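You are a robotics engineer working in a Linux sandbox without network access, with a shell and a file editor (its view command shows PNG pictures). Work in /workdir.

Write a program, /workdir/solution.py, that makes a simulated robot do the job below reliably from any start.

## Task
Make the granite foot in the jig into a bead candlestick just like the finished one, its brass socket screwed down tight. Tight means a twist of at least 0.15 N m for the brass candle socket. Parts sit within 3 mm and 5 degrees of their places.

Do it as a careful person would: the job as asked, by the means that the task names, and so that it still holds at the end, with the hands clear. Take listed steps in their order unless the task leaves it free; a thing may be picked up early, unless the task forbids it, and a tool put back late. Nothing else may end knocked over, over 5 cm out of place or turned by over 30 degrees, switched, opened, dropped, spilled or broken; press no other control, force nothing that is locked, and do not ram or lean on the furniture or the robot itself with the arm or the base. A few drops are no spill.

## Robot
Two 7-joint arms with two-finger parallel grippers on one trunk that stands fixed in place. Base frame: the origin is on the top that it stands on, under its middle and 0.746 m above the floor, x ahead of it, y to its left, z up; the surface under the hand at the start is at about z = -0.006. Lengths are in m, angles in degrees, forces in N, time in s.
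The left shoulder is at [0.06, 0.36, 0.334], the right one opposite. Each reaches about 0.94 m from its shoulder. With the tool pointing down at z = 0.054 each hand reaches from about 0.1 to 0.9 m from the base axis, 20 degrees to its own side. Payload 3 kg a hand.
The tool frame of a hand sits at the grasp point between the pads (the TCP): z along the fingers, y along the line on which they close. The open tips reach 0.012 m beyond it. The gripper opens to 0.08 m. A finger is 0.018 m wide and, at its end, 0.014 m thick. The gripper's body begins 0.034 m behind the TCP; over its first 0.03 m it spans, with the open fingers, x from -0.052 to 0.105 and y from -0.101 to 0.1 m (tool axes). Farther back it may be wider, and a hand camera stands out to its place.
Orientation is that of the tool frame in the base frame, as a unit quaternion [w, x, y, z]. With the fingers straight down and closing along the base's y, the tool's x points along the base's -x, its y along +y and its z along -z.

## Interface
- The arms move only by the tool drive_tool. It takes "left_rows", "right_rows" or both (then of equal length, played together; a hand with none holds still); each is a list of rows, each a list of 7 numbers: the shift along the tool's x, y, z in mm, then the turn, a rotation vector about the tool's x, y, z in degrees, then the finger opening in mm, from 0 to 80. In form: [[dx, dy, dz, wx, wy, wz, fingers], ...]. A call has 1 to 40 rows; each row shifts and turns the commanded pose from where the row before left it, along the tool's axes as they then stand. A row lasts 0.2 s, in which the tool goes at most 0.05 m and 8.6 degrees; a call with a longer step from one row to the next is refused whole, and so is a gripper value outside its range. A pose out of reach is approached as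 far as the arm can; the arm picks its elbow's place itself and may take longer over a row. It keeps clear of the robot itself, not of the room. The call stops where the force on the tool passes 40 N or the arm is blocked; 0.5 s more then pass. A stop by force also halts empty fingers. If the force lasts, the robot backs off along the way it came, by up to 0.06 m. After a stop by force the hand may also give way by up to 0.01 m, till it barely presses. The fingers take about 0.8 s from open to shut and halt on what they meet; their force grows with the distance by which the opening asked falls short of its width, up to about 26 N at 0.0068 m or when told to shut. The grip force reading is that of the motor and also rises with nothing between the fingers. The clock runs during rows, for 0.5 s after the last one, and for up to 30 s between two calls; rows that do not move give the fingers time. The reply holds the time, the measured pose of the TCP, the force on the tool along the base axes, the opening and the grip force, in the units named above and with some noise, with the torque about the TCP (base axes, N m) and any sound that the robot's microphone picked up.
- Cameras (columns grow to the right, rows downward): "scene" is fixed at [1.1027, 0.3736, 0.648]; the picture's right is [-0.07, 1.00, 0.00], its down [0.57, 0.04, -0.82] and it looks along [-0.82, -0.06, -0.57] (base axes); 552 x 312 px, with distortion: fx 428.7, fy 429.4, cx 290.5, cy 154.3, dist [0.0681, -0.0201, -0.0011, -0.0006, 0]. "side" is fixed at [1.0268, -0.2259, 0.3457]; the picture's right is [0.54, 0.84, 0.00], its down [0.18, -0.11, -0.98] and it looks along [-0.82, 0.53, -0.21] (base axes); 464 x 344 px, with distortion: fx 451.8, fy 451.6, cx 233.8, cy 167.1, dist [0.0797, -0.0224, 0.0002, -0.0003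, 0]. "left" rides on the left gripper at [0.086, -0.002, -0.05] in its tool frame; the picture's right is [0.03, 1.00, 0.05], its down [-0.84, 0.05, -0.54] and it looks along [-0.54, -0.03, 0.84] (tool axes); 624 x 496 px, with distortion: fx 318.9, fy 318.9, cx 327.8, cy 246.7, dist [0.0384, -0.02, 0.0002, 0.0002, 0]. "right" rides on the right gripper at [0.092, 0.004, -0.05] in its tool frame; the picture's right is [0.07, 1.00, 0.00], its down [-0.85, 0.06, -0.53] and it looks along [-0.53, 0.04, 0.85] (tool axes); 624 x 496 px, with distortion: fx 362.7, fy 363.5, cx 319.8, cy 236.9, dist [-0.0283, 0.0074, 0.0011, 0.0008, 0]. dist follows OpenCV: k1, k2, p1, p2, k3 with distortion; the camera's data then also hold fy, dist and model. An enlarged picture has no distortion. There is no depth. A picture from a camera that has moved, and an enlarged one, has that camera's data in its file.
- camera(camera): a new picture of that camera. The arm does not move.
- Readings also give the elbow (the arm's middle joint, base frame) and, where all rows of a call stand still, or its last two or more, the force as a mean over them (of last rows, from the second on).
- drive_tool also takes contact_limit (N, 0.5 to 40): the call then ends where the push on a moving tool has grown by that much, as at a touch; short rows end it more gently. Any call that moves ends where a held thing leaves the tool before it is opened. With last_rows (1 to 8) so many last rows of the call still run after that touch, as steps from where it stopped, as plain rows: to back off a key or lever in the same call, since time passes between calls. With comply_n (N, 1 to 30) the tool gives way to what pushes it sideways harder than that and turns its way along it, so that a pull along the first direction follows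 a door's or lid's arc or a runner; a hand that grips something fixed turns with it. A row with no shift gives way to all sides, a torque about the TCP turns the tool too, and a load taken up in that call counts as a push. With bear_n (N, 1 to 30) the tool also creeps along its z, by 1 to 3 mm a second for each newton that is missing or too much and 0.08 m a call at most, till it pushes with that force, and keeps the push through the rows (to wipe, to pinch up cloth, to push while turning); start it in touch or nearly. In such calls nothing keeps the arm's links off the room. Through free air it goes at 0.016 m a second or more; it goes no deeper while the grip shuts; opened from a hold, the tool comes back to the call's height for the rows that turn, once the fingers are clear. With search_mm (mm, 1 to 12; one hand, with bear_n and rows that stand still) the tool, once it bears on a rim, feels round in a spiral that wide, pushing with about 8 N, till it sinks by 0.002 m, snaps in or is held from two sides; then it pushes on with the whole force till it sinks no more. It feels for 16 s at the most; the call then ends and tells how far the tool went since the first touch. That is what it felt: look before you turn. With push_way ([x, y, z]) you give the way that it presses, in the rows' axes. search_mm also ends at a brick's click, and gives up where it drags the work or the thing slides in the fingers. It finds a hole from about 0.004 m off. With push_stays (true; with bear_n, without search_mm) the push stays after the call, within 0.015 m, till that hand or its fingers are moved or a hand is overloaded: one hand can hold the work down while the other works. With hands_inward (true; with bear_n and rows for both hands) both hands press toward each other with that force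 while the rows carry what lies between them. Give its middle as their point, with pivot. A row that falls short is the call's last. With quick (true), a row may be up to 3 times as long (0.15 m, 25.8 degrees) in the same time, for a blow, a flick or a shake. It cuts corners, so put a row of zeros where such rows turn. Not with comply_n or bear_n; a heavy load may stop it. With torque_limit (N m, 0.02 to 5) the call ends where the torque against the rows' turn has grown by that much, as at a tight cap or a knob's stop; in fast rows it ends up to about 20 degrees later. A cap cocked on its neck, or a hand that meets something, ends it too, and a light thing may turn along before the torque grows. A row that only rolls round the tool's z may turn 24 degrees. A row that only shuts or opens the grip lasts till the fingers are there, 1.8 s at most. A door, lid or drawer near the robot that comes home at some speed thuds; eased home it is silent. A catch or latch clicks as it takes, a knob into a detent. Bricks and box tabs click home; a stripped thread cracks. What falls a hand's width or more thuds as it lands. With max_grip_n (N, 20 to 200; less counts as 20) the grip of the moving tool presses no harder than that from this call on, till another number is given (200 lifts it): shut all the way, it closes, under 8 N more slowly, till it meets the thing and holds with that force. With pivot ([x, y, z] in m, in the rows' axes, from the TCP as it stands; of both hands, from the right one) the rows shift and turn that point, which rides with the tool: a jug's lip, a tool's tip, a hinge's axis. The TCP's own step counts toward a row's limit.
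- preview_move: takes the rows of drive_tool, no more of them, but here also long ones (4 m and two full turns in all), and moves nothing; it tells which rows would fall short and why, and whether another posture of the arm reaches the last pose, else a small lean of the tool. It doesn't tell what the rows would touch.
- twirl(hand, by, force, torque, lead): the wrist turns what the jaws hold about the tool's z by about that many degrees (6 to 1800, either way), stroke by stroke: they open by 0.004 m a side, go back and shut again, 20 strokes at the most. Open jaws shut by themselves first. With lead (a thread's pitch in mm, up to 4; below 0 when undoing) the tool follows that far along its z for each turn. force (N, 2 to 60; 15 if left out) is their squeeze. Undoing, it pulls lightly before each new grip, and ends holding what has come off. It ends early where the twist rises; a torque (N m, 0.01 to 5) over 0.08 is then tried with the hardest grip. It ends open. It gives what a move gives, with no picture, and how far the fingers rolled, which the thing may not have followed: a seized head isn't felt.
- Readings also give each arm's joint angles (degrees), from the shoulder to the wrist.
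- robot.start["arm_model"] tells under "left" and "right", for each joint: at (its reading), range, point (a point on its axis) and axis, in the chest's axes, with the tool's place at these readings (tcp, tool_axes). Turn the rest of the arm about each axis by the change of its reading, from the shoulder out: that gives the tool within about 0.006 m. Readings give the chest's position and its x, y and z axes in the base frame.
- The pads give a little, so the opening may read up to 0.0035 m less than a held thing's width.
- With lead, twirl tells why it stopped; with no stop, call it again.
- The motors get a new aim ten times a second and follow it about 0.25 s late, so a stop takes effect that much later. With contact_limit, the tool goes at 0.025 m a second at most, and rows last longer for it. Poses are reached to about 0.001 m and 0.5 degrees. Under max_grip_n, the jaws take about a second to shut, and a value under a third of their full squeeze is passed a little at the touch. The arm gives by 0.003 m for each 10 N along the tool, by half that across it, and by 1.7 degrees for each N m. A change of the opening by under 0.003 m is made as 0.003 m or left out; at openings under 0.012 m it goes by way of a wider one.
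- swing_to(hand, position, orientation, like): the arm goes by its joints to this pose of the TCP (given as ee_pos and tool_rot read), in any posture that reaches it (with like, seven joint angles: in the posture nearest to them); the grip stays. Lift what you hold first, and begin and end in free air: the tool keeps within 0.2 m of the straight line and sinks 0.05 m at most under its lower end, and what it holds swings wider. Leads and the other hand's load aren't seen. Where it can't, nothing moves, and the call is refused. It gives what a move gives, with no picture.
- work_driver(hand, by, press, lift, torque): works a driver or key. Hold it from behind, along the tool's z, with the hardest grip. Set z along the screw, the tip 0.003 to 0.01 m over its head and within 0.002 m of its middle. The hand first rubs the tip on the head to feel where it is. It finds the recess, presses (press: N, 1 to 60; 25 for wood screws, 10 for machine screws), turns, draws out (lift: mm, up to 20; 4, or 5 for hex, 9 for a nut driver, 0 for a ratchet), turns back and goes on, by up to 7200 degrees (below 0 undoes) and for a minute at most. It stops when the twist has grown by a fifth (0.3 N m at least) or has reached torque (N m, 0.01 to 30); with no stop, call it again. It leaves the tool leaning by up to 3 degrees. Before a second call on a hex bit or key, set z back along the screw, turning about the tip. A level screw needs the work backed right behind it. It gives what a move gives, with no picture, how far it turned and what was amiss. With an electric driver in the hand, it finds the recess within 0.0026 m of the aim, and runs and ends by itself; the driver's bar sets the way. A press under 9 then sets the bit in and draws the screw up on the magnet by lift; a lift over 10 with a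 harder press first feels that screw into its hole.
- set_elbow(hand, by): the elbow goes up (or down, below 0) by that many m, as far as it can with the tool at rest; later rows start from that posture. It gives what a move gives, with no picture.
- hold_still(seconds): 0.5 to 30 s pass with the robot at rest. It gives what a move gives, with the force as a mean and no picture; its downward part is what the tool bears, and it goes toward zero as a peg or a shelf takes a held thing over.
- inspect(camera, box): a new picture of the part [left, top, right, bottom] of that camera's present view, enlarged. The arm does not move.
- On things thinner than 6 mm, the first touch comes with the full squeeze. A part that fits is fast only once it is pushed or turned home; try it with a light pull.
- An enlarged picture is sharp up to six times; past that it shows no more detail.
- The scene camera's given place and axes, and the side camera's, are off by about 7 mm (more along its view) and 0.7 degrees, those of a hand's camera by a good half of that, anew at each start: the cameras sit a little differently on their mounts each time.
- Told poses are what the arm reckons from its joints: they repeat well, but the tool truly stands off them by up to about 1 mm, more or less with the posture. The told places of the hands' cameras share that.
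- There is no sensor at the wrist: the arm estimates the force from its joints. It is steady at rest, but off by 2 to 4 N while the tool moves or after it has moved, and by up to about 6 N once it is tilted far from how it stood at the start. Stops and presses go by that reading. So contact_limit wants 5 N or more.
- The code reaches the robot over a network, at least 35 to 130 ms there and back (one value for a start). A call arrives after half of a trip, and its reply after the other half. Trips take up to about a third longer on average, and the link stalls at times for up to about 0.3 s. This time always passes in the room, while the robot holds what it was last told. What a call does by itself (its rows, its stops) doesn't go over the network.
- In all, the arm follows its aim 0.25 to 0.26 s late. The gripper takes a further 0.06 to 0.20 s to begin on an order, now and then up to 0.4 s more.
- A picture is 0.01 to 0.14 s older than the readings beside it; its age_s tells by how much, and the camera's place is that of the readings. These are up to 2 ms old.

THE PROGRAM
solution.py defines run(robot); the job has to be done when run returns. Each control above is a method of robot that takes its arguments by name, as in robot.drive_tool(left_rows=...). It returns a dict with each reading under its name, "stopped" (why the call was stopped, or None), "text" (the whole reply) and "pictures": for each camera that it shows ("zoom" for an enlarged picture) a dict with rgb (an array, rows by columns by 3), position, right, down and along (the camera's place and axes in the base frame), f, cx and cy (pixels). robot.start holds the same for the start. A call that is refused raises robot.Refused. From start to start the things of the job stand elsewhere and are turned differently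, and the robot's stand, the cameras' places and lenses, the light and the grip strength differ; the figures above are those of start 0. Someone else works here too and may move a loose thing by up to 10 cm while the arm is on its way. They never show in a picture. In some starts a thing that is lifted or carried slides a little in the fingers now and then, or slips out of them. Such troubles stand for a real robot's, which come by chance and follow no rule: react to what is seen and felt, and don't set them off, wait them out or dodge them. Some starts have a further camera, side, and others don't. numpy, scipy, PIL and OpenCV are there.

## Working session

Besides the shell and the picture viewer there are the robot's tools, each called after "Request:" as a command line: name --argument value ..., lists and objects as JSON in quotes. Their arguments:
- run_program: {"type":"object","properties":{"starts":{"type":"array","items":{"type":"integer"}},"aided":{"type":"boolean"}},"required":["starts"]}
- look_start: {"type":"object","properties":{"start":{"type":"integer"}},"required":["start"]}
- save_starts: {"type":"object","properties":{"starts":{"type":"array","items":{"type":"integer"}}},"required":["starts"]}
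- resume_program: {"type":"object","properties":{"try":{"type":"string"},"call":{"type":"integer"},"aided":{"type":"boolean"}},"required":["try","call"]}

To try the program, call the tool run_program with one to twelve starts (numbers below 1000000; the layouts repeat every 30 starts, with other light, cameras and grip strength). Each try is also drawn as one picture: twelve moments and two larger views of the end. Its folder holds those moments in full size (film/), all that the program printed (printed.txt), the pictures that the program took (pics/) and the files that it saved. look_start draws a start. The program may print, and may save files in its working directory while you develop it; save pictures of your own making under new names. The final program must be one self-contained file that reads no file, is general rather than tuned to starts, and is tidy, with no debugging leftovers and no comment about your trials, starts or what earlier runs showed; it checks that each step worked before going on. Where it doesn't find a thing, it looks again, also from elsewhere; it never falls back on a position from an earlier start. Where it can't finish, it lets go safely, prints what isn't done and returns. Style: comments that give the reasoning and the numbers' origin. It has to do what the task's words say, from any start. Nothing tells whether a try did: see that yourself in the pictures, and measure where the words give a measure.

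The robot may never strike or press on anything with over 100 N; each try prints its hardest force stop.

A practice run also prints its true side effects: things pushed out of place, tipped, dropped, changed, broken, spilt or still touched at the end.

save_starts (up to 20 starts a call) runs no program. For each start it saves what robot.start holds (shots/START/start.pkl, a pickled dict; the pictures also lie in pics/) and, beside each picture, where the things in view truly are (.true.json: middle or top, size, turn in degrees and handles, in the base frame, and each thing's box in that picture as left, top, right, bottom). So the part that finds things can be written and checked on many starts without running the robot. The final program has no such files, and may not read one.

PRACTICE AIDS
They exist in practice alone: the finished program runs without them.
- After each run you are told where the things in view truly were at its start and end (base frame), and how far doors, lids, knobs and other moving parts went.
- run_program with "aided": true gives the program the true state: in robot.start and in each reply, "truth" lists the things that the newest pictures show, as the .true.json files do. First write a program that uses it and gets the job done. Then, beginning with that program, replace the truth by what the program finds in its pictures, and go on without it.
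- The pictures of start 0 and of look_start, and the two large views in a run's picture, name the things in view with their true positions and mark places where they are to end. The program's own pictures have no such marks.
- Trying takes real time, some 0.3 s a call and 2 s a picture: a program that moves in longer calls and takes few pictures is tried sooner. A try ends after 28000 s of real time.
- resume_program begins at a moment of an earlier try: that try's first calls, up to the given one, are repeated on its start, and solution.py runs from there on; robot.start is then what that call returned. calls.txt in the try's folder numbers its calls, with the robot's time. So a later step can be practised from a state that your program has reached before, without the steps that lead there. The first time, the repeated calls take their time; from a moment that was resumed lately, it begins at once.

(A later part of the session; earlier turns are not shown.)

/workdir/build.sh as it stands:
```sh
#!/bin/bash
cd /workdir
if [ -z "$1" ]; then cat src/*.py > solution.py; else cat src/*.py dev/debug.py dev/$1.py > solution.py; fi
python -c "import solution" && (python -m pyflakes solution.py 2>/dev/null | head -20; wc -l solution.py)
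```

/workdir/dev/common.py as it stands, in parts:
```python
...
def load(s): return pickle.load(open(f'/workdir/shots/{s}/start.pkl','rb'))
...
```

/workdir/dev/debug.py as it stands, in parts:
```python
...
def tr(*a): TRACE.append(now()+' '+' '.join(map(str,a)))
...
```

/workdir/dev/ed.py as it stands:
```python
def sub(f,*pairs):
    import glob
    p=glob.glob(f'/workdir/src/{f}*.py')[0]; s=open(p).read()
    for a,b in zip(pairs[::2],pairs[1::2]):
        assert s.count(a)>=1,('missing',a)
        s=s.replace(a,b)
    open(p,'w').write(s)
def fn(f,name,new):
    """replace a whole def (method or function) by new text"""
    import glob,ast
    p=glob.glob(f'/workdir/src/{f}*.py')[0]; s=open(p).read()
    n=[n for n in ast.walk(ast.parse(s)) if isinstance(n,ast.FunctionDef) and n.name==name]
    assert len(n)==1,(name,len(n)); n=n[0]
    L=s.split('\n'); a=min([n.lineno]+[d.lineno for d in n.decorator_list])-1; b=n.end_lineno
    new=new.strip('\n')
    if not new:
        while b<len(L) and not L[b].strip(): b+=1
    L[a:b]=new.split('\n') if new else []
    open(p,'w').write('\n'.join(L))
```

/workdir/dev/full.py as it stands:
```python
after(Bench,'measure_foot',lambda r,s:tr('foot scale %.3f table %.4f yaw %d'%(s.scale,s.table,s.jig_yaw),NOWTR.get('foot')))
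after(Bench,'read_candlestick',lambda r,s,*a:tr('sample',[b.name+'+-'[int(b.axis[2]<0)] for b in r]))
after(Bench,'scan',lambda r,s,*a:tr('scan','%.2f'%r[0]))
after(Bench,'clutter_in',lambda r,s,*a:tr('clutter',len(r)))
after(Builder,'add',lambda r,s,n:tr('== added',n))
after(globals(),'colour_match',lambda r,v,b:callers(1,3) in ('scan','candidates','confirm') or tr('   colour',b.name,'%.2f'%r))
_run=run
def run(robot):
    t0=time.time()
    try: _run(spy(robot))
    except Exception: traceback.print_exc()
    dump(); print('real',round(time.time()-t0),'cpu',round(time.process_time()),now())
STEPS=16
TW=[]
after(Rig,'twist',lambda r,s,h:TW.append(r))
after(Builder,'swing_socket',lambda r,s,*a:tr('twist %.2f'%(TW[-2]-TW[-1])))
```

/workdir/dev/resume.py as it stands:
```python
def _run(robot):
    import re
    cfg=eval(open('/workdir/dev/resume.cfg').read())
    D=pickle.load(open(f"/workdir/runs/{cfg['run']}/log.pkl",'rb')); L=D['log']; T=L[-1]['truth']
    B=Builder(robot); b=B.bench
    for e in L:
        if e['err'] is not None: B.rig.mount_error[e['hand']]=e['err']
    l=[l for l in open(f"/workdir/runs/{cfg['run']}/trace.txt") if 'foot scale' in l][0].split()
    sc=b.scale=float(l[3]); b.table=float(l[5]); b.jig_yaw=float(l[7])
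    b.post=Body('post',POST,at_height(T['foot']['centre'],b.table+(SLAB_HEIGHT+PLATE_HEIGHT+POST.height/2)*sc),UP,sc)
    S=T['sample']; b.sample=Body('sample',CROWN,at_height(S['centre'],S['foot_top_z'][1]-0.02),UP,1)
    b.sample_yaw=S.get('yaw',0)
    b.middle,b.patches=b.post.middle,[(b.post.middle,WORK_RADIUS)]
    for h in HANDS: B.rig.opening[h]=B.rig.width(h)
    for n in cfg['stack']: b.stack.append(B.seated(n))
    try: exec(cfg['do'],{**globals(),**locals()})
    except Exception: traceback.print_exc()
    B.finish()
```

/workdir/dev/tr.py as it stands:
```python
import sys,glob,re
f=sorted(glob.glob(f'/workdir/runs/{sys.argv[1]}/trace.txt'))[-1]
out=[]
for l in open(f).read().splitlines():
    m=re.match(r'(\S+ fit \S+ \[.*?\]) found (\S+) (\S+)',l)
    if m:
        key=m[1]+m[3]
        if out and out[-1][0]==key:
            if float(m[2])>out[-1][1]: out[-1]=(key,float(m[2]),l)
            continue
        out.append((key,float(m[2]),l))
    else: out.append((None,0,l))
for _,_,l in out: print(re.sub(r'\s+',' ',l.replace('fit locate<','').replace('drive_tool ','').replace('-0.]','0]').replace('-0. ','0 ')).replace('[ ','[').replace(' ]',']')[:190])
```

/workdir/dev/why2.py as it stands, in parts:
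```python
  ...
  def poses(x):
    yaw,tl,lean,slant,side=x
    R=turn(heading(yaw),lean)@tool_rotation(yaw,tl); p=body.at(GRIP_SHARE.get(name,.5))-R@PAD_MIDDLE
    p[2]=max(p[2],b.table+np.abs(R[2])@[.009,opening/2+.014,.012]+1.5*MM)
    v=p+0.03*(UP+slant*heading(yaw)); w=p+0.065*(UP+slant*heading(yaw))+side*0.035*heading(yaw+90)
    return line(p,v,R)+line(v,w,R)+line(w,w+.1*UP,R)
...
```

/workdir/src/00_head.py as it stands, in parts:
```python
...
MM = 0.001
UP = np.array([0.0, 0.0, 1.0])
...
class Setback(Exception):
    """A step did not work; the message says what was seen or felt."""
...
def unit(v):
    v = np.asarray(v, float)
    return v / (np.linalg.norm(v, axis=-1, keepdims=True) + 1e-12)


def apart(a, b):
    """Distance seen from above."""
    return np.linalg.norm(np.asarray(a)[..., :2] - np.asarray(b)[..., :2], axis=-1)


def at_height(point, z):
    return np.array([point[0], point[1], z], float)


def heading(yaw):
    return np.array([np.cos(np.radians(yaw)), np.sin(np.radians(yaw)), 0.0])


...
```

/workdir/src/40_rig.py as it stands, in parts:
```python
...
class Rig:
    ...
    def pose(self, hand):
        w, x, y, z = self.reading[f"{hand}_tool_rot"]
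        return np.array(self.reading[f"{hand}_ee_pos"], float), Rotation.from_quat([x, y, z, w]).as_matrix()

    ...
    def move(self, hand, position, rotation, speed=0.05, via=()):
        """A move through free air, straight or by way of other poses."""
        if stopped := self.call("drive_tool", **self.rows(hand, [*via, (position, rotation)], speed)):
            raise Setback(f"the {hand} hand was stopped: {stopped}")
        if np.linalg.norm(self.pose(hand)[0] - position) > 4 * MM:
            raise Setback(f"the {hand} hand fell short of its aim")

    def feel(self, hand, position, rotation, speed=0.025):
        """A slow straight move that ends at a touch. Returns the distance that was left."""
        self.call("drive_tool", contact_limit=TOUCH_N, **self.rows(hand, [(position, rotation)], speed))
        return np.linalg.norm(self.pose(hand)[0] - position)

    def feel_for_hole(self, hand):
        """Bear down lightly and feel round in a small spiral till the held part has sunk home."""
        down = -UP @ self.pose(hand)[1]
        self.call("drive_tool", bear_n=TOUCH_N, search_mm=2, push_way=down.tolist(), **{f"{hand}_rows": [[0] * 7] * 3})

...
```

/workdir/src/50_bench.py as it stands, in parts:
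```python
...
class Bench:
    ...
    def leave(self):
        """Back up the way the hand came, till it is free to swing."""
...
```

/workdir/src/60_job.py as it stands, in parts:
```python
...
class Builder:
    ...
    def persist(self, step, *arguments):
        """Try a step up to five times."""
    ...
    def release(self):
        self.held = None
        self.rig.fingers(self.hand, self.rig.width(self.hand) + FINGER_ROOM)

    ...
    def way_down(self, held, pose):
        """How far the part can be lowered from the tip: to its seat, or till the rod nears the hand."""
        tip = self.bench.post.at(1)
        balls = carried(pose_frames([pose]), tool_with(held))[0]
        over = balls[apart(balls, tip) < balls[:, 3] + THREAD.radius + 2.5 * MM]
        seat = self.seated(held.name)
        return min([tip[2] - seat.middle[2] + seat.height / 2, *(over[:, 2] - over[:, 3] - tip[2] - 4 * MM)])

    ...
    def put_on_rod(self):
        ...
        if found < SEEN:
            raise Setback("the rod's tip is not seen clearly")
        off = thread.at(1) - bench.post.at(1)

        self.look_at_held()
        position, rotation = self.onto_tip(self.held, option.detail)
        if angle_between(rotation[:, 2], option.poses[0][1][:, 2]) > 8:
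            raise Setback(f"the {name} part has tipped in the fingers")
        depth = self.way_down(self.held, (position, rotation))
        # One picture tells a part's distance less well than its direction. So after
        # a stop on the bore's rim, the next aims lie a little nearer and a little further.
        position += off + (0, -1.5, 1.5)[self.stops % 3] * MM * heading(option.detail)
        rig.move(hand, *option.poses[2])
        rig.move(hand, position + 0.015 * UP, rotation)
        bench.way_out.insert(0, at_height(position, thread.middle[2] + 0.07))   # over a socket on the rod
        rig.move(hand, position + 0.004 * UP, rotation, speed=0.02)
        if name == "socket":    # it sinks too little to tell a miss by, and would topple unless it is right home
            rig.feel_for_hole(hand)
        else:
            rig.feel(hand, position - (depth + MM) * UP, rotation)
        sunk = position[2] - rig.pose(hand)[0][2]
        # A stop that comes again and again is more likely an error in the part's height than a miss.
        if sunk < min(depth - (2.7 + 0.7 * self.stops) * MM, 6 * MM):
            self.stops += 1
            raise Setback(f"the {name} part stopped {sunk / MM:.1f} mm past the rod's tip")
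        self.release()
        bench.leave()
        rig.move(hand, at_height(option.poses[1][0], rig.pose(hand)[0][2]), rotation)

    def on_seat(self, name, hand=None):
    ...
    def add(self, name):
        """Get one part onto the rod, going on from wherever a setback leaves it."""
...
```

Request:
resume_program --try "064_start226" --call 193 --aided true

```text
start 226: the program ran to its end; ended at 945 s after 326 calls; force stops 0; side effects: none; picture: runs/067_start226/film.png
truly, at the start (base frame, m): teal clay bead middle [0.407, 0.231, 0.01], turned -109.0 degrees; cream clay bead middle [0.282, -0.084, 0.007], turned -30.0 degrees; red clay bead middle [0.386, 0.183, 0.011], turned -34.0 degrees; yellow clay bead middle [0.191, 0.285, 0.008], turned -111.0 degrees; blue clay bead middle [0.162, 0.037, 0.008], turned -79.0 degrees; enamel drip pan middle [0.469, 0.158, 0.003], turned 97.0 degrees; brass candle socket middle [0.372, 0.308, 0.011], turned -44.0 degrees; sample sign middle [0.586, 0.149, 0.015], turned -171.0 degrees; finished candlestick middle [0.46, -0.058, 0.087], turned -106.0 degrees; purple clay bead middle [0.474, 0.278, 0.01], turned 166.0 degrees; green clay bead middle [0.277, 0.323, 0.011], turned -163.0 degrees; granite foot middle [0.23, 0.143, 0.082], turned -142.0 degrees
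truly, at the end (base frame, m): teal clay bead middle [0.229, 0.143, 0.044], turned -156.0 degrees; cream clay bead middle [0.229, 0.143, 0.066], turned 2.0 degrees; red clay bead middle [0.229, 0.143, 0.09], turned 3.0 degrees; yellow clay bead middle [0.258, -0.068, 0.008], turned -58.0 degrees; blue clay bead middle [0.38, 0.201, 0.008], turned -56.0 degrees; enamel drip pan middle [0.317, 0.202, 0.003], turned -26.0 degrees; brass candle socket middle [0.372, 0.308, 0.011], turned -44.0 degrees
 fit err [2. 1.] moved [  2.4   2.9 -54. ] tilt 1 -> 0 9 s 0.0023, 0.0021, -0.0538] stopped in row 3 (right hand): it sank an
    back: off [-0.9  0.3 -0.9] turn before [-0.3  0.4 -0.2] after [-0.2 -0.1 -0.2]
yellow (-3.7, 0) fit err [1.4 1. ] moved [-2.1 -0.8 -7.5] tilt 3 -> 15 6 s -0.0026, -0.0022, -0.0073] stopped in row 3 (right hand): it sank 
    back: off [ 0.2 -0.2 -0.4] turn before [ 0.  -0.   0.3] after [ 0.  -0.   0.3]
blue (0, 0) fit err [0.1 0.4] moved [  0.7  -2.3 -53.2] tilt 1 -> 1 21 s 0.0013, -0.0023, -0.0002]
    back: off [-0.4 -1.6 -2.8] turn before [ 0.5 -0.5 -1.5] after [-0.2  0.5  1.6]
blue (2.5, 0) fit err [0.8 0.5] moved [-0.3 -0.4 -9.4] tilt 0 -> 9 5 s -0.0012, -0.0008, -0.0102] stopped in row 3 (right hand): it sank 
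    back: off [ 0.  -0.3  0.2] turn before [ 0.2 -0.2 -0.4] after [-0.   0.1  0. ]
blue (-2.5, 0) fit err [1.4 1. ] moved [ -1.7   0.4 -53.6] tilt 1 -> 1 21 s -0.0021, -0.0001, 0.0004]
    back: off [-1.2 -0.5 -3. ] turn before [ 0.1 -0.6 -0.8] after [-0.1  0.2  0.7]
blue (0, 2.5) fit err [1.3 1.4] moved [  0.1  -3.1 -54.9] tilt 1 -> 3 13 s 0.0, -0.0029, -0.0542] stopped in row 3 (right hand): it sank and 
    back: off [-0.9 -0.1  0.1] turn before [ 0.1 -0.1  0.1] after [ 0.1 -0.1  0.1]
blue (3.7, 0) fit err [1.7 1.7] moved [ -1.5  -1.8 -11.6] tilt 2 -> 10 7 s -0.0016, -0.0024, -0.0103] stopped in row 3 (right hand): it sank 
    back: off [ 0.5 -0.3  0.2] turn before [-0.  -0.1  0.1] after [-0.  -0.1  0.1]
blue (-3.7, 0) fit err [2.1 2.9] moved [  0.    1.9 -55.4] tilt 3 -> 0 23 s -0.0002, 0.0006, -0.0014]
    back: off [-3.   0.3 -3.3] turn before [ 0.5 -0.1 -1.1] after [-0.3 -0.   0.9]
pan (0, 0) fit err [1.1 0. ] moved [  0.1   1.2 -51.9] tilt 0 -> 2 22 s 0.0009, 0.0005, -0.0018]
    back: off [ 1.2 -0.4 -2.8] turn before [-0.3  0.5 -1.3] after [-0.1 -0.2  0.8]
pan (2.5, 0) fit err [0.6 0.4] moved [ -1.3  -2.5 -52.6] tilt 0 -> 3 8 s -0.0019, -0.0031, -0.0535] stopped in row 3 (right hand): it sank 
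    back: off [ 0.8 -0.3 -0.6] turn before [0.  0.2 0.2] after [0.  0.2 0.2]
pan (-2.5, 0) fit err [0.7 0.2] moved [ -1.5   2.9 -52.9] tilt 1 -> 2 22 s -0.0022, 0.002, -0.0004]
    back: off [-2.2 -1.1 -3.3] turn before [-0.  -0.4 -0.6] after [ 0.2 -0.   0.5]
pan (0, 2.5) fit err [1.  0.5] moved [  3.8  -1.8 -57.6] tilt 1 -> 14 9 s 0.0028, -0.0015, -0.0052] stopped in row 3 (right hand): it sank a
    back: off [-0.4  0.4 -0.1] turn before [-0.9  0.1  0.5] after [-0.2 -0.1  0. ]
pan Slipped()
real 987 cpu 116 945/116
```

```bash
cd /workdir/dev && cat > e.py <<'E'
from ed import *
sub('60',
'''        # One picture tells a part's distance less well than its direction. So after
        # a stop on the bore's rim, the next aims lie a little nearer and a little further.
        position += off + (0, -1.5, 1.5)[self.stops % 3] * MM * heading(option.detail)
''','''        # One picture tells a part's distance less well than its direction. So after
        # two stops on the bore's rim, the next aims lie a little nearer and a little further.
        position += off + (0, 0, -1.5, 1.5)[self.stops % 4] * MM * heading(option.detail)
''',
'''        depth = self.way_down(self.held, (position, rotation))
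        # One picture''','''        depth = self.way_down(self.held, (position, rotation))
        # One picture''',
'''        rig.move(hand, position + 0.004 * UP, rotation, speed=0.02)
        if name == "socket":    # it sinks too little to tell a miss by, and would topple unless it is right home
            rig.feel_for_hole(hand)
        else:
            rig.feel(hand, position - (depth + MM) * UP, rotation)
        sunk = position[2] - rig.pose(hand)[0][2]
        # A stop that comes again and again is more likely an error in the part's height than a miss.
        if sunk < min(depth - (2.7 + 0.7 * self.stops) * MM, 6 * MM):
            self.stops += 1
            raise Setback(f"the {name} part stopped {sunk / MM:.1f} mm past the rod's tip")
        self.release()
        bench.leave()
        rig.move(hand, at_height(option.poses[1][0], rig.pose(hand)[0][2]), rotation)
''','''        self.lower(position, rotation, depth)
        self.release()
        bench.leave()
        rig.move(hand, at_height(option.poses[1][0], rig.pose(hand)[0][2]), rotation)

    def lower(self, position, rotation, depth):
        """Take the held part down by depth from the pose at which it meets the tip. After a miss, its bore is felt for.
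        The socket's always is: it sinks too little to tell a miss by, and would topple unless it is right home."""
        rig, hand, name = self.rig, self.hand, self.held.name
        rig.move(hand, position + 0.004 * UP, rotation, speed=0.02)
        if self.stops or name == "socket":
            rig.feel_for_hole(hand)
        else:
            rig.feel(hand, position - (depth + MM) * UP, rotation)
        reached = rig.pose(hand)[0]
        sunk, beside_rod = position[2] - reached[2], apart(reached, position) > 6 * MM
        # A stop that comes again and again is more likely an error in the part's height than a miss.
        # A bead may jam cocked till the tip is past its middle; from then on it would slide home by itself.
        if beside_rod or sunk < min(depth - (2.7 + 0.7 * self.stops) * MM, 15 * MM):
            self.stops += 1
            raise Setback(f"the {name} part stopped {sunk / MM:.1f} mm past the rod's tip")
''')
sub('40',
'''        if np.linalg.norm(self.pose(hand)[0] - position) > 4 * MM:
            raise Setback(f"the {hand} hand fell short''',
'''        if np.linalg.norm(self.pose(hand)[0] - position) > 6 * MM:     # more than the arm springs back after a push
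            raise Setback(f"the {hand} hand fell short''')
E
PYTHONPATH=. python e.py
cat > exp_miss.py <<'E'
# dev only: force misses on the first offers of each part
_lower=Builder.lower; MISS={}
def lower(s,position,rotation,depth):
    plan=MISS.get(s.held.name,[])
    d=plan.pop(0) if plan else 0
    tr('offer',s.held.name,'forced',d)
    return _lower(s,position+d*MM*unit(np.cross(rotation[:,1],UP)),rotation,depth)
Builder.lower=lower
E
cat > resume.cfg <<'E'
dict(run='064_start226',stack=['teal','cream','red'],do='''
MISS.update(yellow=[4.5]*5,blue=[4,3],pan=[4,3])
for n in ("yellow","blue","pan"): B.add(n); print("added",n)
B.persist(B.fix_socket)
''')
E
cat full.py exp_miss.py resume.py > res.py; echo "STEPS=24" >> res.py; cd ..; ./build.sh res; cat src/*.py | awk 'length>120'
```

```text
2345 solution.py
```

Request:
resume_program --try "064_start226" --call 193 --aided true

```text
start 226: the program ran to its end; ended at 1490 s after 508 calls; force stops 0; side effects: tf spare o was pushed out of place; picture: runs/068_start226/film.png
truly, at the start (base frame, m): teal clay bead middle [0.407, 0.231, 0.01], turned -109.0 degrees; cream clay bead middle [0.282, -0.084, 0.007], turned -30.0 degrees; red clay bead middle [0.386, 0.183, 0.011], turned -34.0 degrees; yellow clay bead middle [0.191, 0.285, 0.008], turned -111.0 degrees; blue clay bead middle [0.162, 0.037, 0.008], turned -79.0 degrees; enamel drip pan middle [0.469, 0.158, 0.003], turned 97.0 degrees; brass candle socket middle [0.372, 0.308, 0.011], turned -44.0 degrees; sample sign middle [0.586, 0.149, 0.015], turned -171.0 degrees; finished candlestick middle [0.46, -0.058, 0.087], turned -106.0 degrees; purple clay bead middle [0.474, 0.278, 0.01], turned 166.0 degrees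; green clay bead middle [0.277, 0.323, 0.011], turned -163.0 degrees; granite foot middle [0.23, 0.143, 0.082], turned -142.0 degrees
truly, at the end (base frame, m): teal clay bead middle [0.23, 0.143, 0.044], turned -155.0 degrees; cream clay bead middle [0.23, 0.143, 0.066], turned -3.0 degrees; red clay bead middle [0.23, 0.144, 0.09], turned -1.0 degrees; yellow clay bead middle [0.231, 0.143, 0.114], turned -151.0 degrees; blue clay bead middle [0.23, 0.143, 0.136], turned -121.0 degrees; enamel drip pan middle [0.231, 0.143, 0.151], turned 106.0 degrees; brass candle socket middle [0.23, 0.143, 0.167], turned 117.0 degrees
Setback: the yellow part stopped -0.4 mm past the rod's tip.
Setback: the yellow part stopped 48.3 mm past the rod's tip.
Setback: the yellow part has tipped in the fingers.
Setback: the yellow part stopped 9.8 mm past the rod's tip.
Setback: the yellow part has tipped in the fingers.
Setback: the yellow part stopped 0.9 mm past the rod's tip.
Setback: the yellow part has tipped in the fingers.
Setback: the yellow part stopped 9.6 mm past the rod's tip.
Setback: the yellow part has tipped in the fingers.
added yellow
Setback: the blue part stopped 0.3 mm past the rod's tip.
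added blue
Setback: the pan part stopped 8.3 mm past the rod's tip.
Setback: the pan part is not seen clearly in the hand.
Setback: the pan part is not seen clearly in the hand.
Setback: the pan part is not seen clearly in the hand.
Setback: the pan part is not seen clearly in the hand.
Setback: the pan part stopped -2.1 mm past the rod's tip.
added pan
The socket part slipped out of the fingers.
real 1834 cpu 354 1490/179
```

```bash
cd /workdir && python dev/tr.py 068_start226 | grep -E "put_down|went put the .* down|went grip|shut_on|added|thud|heard|slip|left the|leaves" | cut -c1-175; echo; python dev/tr.py 068_start226 | sed -n '/added pan/,/added socket/p' | grep -v -E "fit_resting|colour" | cut -c1-175
```

```text
347/18 went grip the yellow part right cost 3.2 tilt -28 False [68. 43. 6. 93. 28. 55. -125.] gap 12.2 
356/19 fingers<shut_on at [194.4 284.8 15.5] w 25.6 g 18.5 F [1.5, 0.1, 0.2] 
517/73 went grip the yellow part right cost 6.7 tilt 32 False [121. -4. 33. 169. 45. 42. 16.] gap 28.0 
525/74 fingers<shut_on at [-173.5 -278.5 15.3] w 25.9 g 18.3 F [-0.2, 0.4, 1.1] 
627/90 went put the yellow part down right cost 0.8 tilt 32 None [62. 6. -5. 154. -6. 52. -5.] gap 45.0 
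630/90 feel<put_down at [231.4 -124.9 17.7] w 25.5 g 17.4 F [-0.6, 0.6, 0.9] 
662/95 went grip the yellow part right cost 1.3 tilt 48 False [54. 16. 3. 143. -7. 69. -2.] gap 45.0 
670/96 fingers<shut_on at [225.9 -124.7 15.1] w 25.6 g 18.1 F [0.1, 1.6, 1.3] 
767/112 == added yellow
795/117 went grip the blue part right cost 1.0 tilt 12 False [76. 12. -1. 145. 3. 35. 4.] gap 24.9 
802/118 fingers<shut_on at [162.1 38.4 17.7] w 26.6 g 17.7 F [-1.9, 1.5, 1.8] 
850/125 == added blue
869/130 went grip the pan part right cost 0.6 tilt 12 False [51. 44. 0 89. 5. 58. 19.] gap 17.1 
877/131 fingers<shut_on at [471.2 159.5 14.2] w 52.4 g 17.5 F [0.3, -1.4, 0.2] 
924/147 !! look_at_held<put_down the pan part is not seen clearly in the hand
944/147 went put the pan part down right cost 1.2 tilt 12 None [49. 5. 10. 158. -2. 30. 1.] gap 45.0 
947/147 feel<put_down at [231.8 -65.5 20.1] w 49.9 g 18.9 F [-0.3, 0.9, -0.5] stopped in row 14 (right hand): the force on the tool changed by as mu 
975/152 went grip the pan part right cost 0.7 tilt 40 False [61. 17. -2. 139. -2. 64. -2.] gap 45.0 
982/153 fingers<shut_on at [235. -70.1 15.1] w 51.6 g 17.1 F [-1.5, 1.6, 1.7] 
1034/160 == added pan
1064/165 went grip the socket part right cost 2.6 tilt 0 False [79. 54. -19. 76. 19. 53. 100.] gap 45.0 
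1072/166 fingers<shut_on at [366.5 314.5 18.4] w 26.9 g 18.6 F [-0.4, 0.0, 0.2] 
1107/171 went grip the socket part right cost 2.2 tilt 12 False [64. 50. -2. 81. 18. 46. 97.] gap 42.0 
1115/172 fingers<shut_on at [371. 312. 18.3] w 26.7 g 18.1 F [-1.2, -1.8, 0.0] 
1154/176 == added socket

1034/160 == added pan
1036/160 went look down right cost 0.4 tilt 33 330 [42. 33. 13. 75. 26. 79. 76.] gap 45.0 
1036/165 scan 0.51
1036/165 clutter 4
1064/165 went grip the socket part right cost 2.6 tilt 0 False [79. 54. -19. 76. 19. 53. 100.] gap 45.0 
1065/165 fingers<pick at [369.3 311.4 83.1] w 39.7 g 0.2 F [0.4, -0.9, -0.2] 
1071/166 feel<pick at [366.4 314.4 18.4] w 39.7 g 0.0 F [1.0, -1.1, 0.8] 
1072/166 fingers<shut_on at [366.5 314.5 18.4] w 26.9 g 18.6 F [-0.4, 0.0, 0.2] 
1075/166 fingers<add at [367.9 312.2 49.] w 39.6 g 0.0 F [-1.1, -0.7, -0.6] 
1078/166 went look down right cost 0.5 tilt 33 330 [51. 32. 0 74. 33. 81. 73.] gap 45.0 
1078/171 scan 0.54
1078/171 clutter 3
1107/171 went grip the socket part right cost 2.2 tilt 12 False [64. 50. -2. 81. 18. 46. 97.] gap 42.0 
1108/171 fingers<pick at [373.1 310.1 83.7] w 39.6 g 0.1 F [0.2, -1.5, -0.1] 
1114/172 feel<pick at [371.1 311.9 18.2] w 39.6 g 0.1 F [-1.1, -1.7, -0.2] 
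1115/172 fingers<shut_on at [371. 312. 18.3] w 26.7 g 18.1 F [-1.2, -1.8, 0.0] 
1121/172 went put the socket part on the rod right cost 2.1 tilt 84 0 [47. 56. -1. 76. 54. 116. 37.] gap 10.0 
1123/174 put_on_rod [172, 173] found 0.51 thread at [231.9 143.3 153.4] axis [0 0. 1.] s 0.964 err [0.9 0.3 0.]
1123/175 locate_held [174] found 0.50 socket at [302.6 115.1 150.7] axis [-0.01 0. 1.] s 0.961 err [0.6 0.1 -0.3]
1129/175 offer socket forced 0
1148/175 feel_for_hole<lower at [237. 143.7 180.2] w 26.7 g 18.5 F [-1.1, 1.4, 3.5] 
1150/175 fingers<release at [236.7 143.6 180.2] w 38.7 g 0.1 F [1.7, 2.7, -2.8] 
1154/176 on_seat [175] found 0.59 socket at [232.2 142.9 172.5] axis [0 0. 1.] s 0.958 err [2.2 -0.1 0.5]
1154/176 == added socket
```

View /workdir/runs/068_start226/film.png

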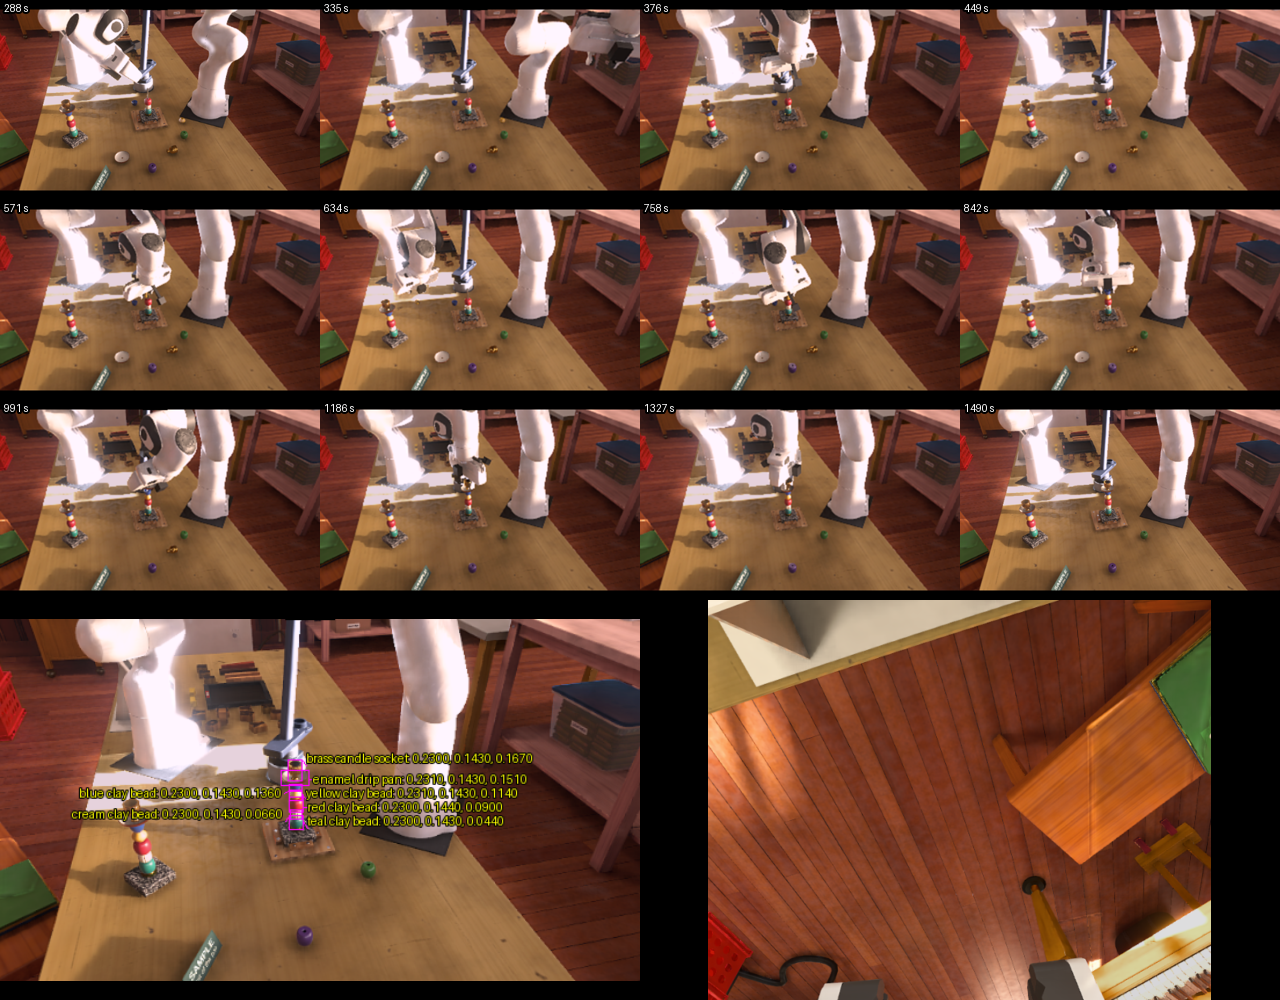

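```bash
cd /workdir && python dev/tr.py 068_start226 | sed -n '/^356/,/^42[0-9]/p' | grep -v -E "fit_resting|colour|thread" | cut -c1-175 | head -30; echo ...;  python dev/tr.py 068_start226 | sed -n '/^525/,/added yellow/p' | grep -E "lower|locate_held|offer|release" | cut -c1-150; python - <<'E'
import pickle
D=pickle.load(open('/workdir/runs/068_start226/log.pkl','rb'))
last={}
for i,e in enumerate(D['log']):
    for k,t in e['truth'].items():
        if k.startswith('letter o') or (k=='yellow' and e['t']<530):
            c=tuple(t['centre'])
            if k not in last or sum(abs(a-b) for a,b in zip(c,last[k]))>0.02: print(i,round(e['t']),k,c,t.get('tilt'))
            last[k]=c
E
```

```text
356/19 fingers<shut_on at [194.4 284.8 15.5] w 25.6 g 18.5 F [1.5, 0.1, 0.2] 
360/19 went put the yellow part on the rod right cost 1.9 tilt -28 225 [60. 12. 6. 109. 9. 86. -161.] gap 11.5 
362/22 locate_held [21] found 0.84 yellow at [199. 151.4 274.7] axis [0 0.02 1.] s 0.958 err [3. 1.4 -0.3]
368/22 offer yellow forced 4.5
371/22 feel<lower at [228.1 140.4 132.6] w 25.6 g 18.4 F [0.0, -0.1, 0.7] 
372/22 fingers<release at [229. 140.9 132.2] w 37.6 g 0.1 F [-0.2, -0.1, 0.0] 
380/23 on_seat [22] found 0.06 yellow at [227.8 145.3 112.1] axis [0.02 0.03 1.] s 0.958 err [401.8 427.3 103.1]
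381/23 went look from the side right cost 0.5 tilt -12 225 [68. 17. 1. 103. 5. 71. -158.] gap 45.0 
386/24 went look from the side right cost 0.7 tilt -12 105 [63. -8. 1. 141. 13. 39. -50.] gap 45.0 
386/25 on_seat [23, 24] found 0.05 yellow at [232.5 141.5 119.] axis [0.01 0. 1.] s 0.962 err [406.5 423.5 110.]
392/25 went look down right cost 0.7 tilt 33 330 [70. 9. -7. 109. 38. 65. 76.] gap 45.0 
392/34 scan 0.16
407/34 went look down right cost 0.4 tilt 33 0 [55. 7. -4. 90. 26. 104. 52.] gap 45.0 
407/44 scan 0.09
424/44 went look down right cost 0.4 tilt 33 60 [76. 7. -15. 88. 2. 118. 1.] gap 45.0 
...
537/77 locate_held [76] found 0.94 yellow at [219.8 190.9 270.2] axis [0.04 0.08 1.] s 0.960 err [-0.2 -0.1 0.2]
543/77 offer yellow forced 4.5
545/77 feel<lower at [227.5 146.1 174.7] w 25.6 g 17.5 F [0.4, 0.6, 0.4] stopped in row 3 (right hand): the force on the tool changed by as muc 
545/77 !! lower<lower the yellow part stopped -0.4 mm past the rod's tip
555/80 locate_held [79] found 0.64 yellow at [197.5 124.4 274.6] axis [-0.05 0.03 1.] s 0.950 err [3.5 4.4 1.6]
560/80 offer yellow forced 4.5
570/80 feel_for_hole<lower at [226.8 132.5 125.1] w 25.6 g 17.3 F [0.9, 1.0, 2.1] stopped in row 3 (right hand): it sank and bears again, or is held f
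570/80 !! lower<lower the yellow part stopped 48.3 mm past the rod's tip
580/83 locate_held [82] found 0.72 yellow at [205. 122.6 275.4] axis [-0.12 -0.14 0.98] s 0.951 err [1. 0.6 -0.6]
586/86 locate_held [85] found 0.81 yellow at [225.2 153.9 279.9] axis [0.03 -0.02 1.] s 0.951 err [1.2 -1.1 -0.1]
591/86 offer yellow forced 4.5
598/86 feel_for_hole<lower at [233.5 141.8 164.9] w 25.5 g 17.1 F [0.6, -0.1, -0.3] stopped in row 3 (right hand): it sank and bears again, or is held
598/86 !! lower<lower the yellow part stopped 9.8 mm past the rod's tip
607/89 locate_held [88] found 0.63 yellow at [215.1 136.1 280.9] axis [-0.16 -0.15 0.97] s 0.947 err [1.1 1.1 -0.1]
607/90 locate_held [89] found 0.63 yellow at [214.7 134.5 280.9] axis [-0.16 -0.16 0.97] s 0.951 err [0.7 -0.5 -0.1]
631/90 fingers<release at [231.3 -125. 17.7] w 37.5 g 0.2 F [-0.6, 0.6, 1.1] 
677/99 locate_held [98] found 0.73 yellow at [290.2 190.4 254.8] axis [0.01 0 1.] s 0.960 err [1.2 1.4 -0.2]
682/99 offer yellow forced 4.5
685/99 feel<lower at [233.6 147.5 175.3] w 25.6 g 19.1 F [-1.2, 1.4, -0.5] stopped in row 3 (right hand): the force on the tool changed by as muc 
685/99 !! lower<lower the yellow part stopped 0.9 mm past the rod's tip
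694/102 locate_held [101] found 0.75 yellow at [289.3 100.9 254.4] axis [0.09 -0.2 0.98] s 0.955 err [0.3 0.9 0.4]
701/105 locate_held [104] found 0.89 yellow at [238.7 196.9 266.5] axis [-0.03 0.05 1.] s 0.956 err [-0.3 -0.1 0.5]
706/105 offer yellow forced 0
713/105 feel_for_hole<lower at [229.8 142.7 168.2] w 25.5 g 18.2 F [0.0, -0.1, 0.6] stopped in row 3 (right hand): it sank and bears again, or is held
713/105 !! lower<lower the yellow part stopped 9.6 mm past the rod's tip
723/108 locate_held [107] found 0.86 yellow at [186. 166.5 268.] axis [-0.18 0.16 0.97] s 0.956 err [1. -0.5 0]
729/111 locate_held [110] found 0.84 yellow at [215.1 124.6 275.8] axis [0.01 0.03 1.] s 0.956 err [1.1 0.6 -0.2]
735/111 offer yellow forced 0
758/111 feel_for_hole<lower at [236.4 146.4 122.] w 25.0 g 18.5 F [-0.7, -3.3, 6.3] 
759/111 fingers<release at [236.3 146.2 121.9] w 37.0 g 0.1 F [1.3, 0.1, -0.4] 
0 288 yellow (0.191, 0.285, 0.008) 0
19 361 yellow (0.233, 0.113, 0.275) 0
20 363 yellow (0.196, 0.15, 0.275) 0
22 380 yellow (-0.174, -0.282, 0.009) 131
68 470 letter o block (-0.155, -0.339, 0.009) 0
```

```bash
cd /workdir && python - <<'E'
import glob,re,numpy as np,collections
S=collections.defaultdict(list)
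for f in sorted(glob.glob('runs/0[3-6]*/trace.txt')):
    if int(f[5:8])>=65: continue
    cur=None
    for l in open(f):
        m=re.search(r'went put the (\w+) part on the rod .* tilt (-?\d+)',l)
        if m: cur=dict(n=m[1],t=int(m[2]),fits=[],miss=0); S[(cur['n'],int(np.digitize(cur['t'],[-15,5,30,70])))].append(cur)
        elif cur and 'locate_held' in l:
            m=re.search(r'found (\S+).*err \[(.*)\]',l)
            if m: cur['fits'].append((float(m[1]),np.hypot(*np.array(m[2].split(),float)[:2])))
        elif cur and 'part stopped' in l: cur['miss']=1
        elif ' went ' in l: cur=None
print('tilt bins: <-15, -15..5, 5..30, 30..70, >70   (count/misses/max error of best fit)')
for n in 'teal cream red yellow blue pan socket'.split():
    print('%-7s'%n,*['%3d/%d/%4.1f '%(len(S[n,b]),sum(c['miss'] for c in S[n,b]),max([max(c['fits'])[1] for c in S[n,b] if c['fits']] or [0])) for b in range(5)])
E
sed -n '/^def fit_body/,/^def shifts_within/p' src/3*.py; grep -n "^SEEN\|^SURE" src/*.py
```

```text
tilt bins: <-15, -15..5, 5..30, 30..70, >70   (count/misses/max error of best fit)
teal      0/0/ 0.0    0/0/ 0.0    0/0/ 0.0   65/0/ 1.1    0/0/ 0.0 
cream     7/0/ 1.8    5/0/ 0.9    4/0/ 0.9   48/0/ 1.5    0/0/ 0.0 
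red       0/0/ 0.0    2/0/ 0.5    4/0/ 2.5   59/0/ 1.8    1/0/ 0.3 
yellow    6/1/ 6.5    4/1/ 0.9   19/0/ 1.3   34/0/ 1.2    0/0/ 0.0 
blue      1/0/ 0.8    3/0/ 1.1   38/0/ 5.8   19/0/ 1.3    1/0/ 3.7 
pan       7/3/10.5    1/0/ 0.0   43/1/ 2.2   19/0/ 1.3    0/0/ 0.0 
socket   16/0/ 1.6    0/0/ 0.0    0/0/ 0.0   20/0/ 3.9   31/6/ 1.9 
def fit_body(views, body, reach, shift=(5, 5, 5), lean=0.0, grow=0.0):
    """Fit a body to pictures. shift (mm), lean (degrees) and grow are the doubts about its place,
    axis and scale. Returns the fitted body and the share of its outline that was found."""
    frame = frame_about(body.axis)

    def pose(x):
        rotation = frame @ Rotation.from_rotvec([*x[3:5], 0]).as_matrix()
        return body.middle + x[:3], rotation, body.scale + x[5]

    def model(x, view):
        middle, rotation, scale = pose(x)
        points, tangents = body.shape.edges((view.eye - middle) @ rotation / scale + centre)
        shown = view.shows(place(x, points, view))
        return points[shown], tangents[shown]

    def place(x, own, view):
        middle, rotation, scale = pose(x)
        slip = x[6:].reshape(-1, 2)[views.index(view)] @ view.axes[:2]
        return middle + scale * (own - centre) @ rotation.T + slip

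    centre = body.shape.height / 2 * UP
    # The arm's errors differ between views, by about a thousandth of their distance.
    slips = [np.linalg.norm(views[0].eye - views[-1].eye) / 1000] * (2 * len(views))
    spread = np.r_[np.multiply(shift, MM), np.radians([lean, lean]), grow, slips] + 1e-8
    x, found = fit_edges(views, model, place, spread, narrowing(reach, RIB_DEPTH.get(body.name, 0.1 * MM)))
    middle, rotation, scale = pose(x)
    return replace(body, middle=middle, axis=rotation[:, 2], scale=scale), found


def support(views, outline, shifts, step):
    """Agreement (0 to 1) of an outline with the pictures at each of many shifts, step apart."""
    sectors, in_sight = [], 0.0
    for view in views:
        points, tangents = outline(view)
        shown = view.shows(points)
        if shown.any():
            some = np.flatnonzero(shown)[::shown.sum() // 150 + 1]
            pixels, normals = outline_in(view, points[some], tangents[some])
            blur = 2.0 ** np.round(np.log2(np.clip(0.3 * step * view.pixels_per_metre(points.mean(0)), 1, 8)))
            sectors += by_sector(pixels, agreement(view, points[some], normals, shifts, blur))
            in_sight += shown.mean()
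    # A mostly hidden outline proves little.
    return all_round(sectors, 0.1) * min(in_sight / 0.6, 1) if sectors else np.zeros(len(shifts))


SEEN, SURE = 0.22, 0.38     # shares of an outline found: chance gives about 0.1, a clear view 0.5 and more


def shifts_within(step, sideways, upward=0.0):
src/30_shapes.py:208:SEEN, SURE = 0.22, 0.38     # shares of an outline found: chance gives about 0.1, a clear view 0.5 and more
```

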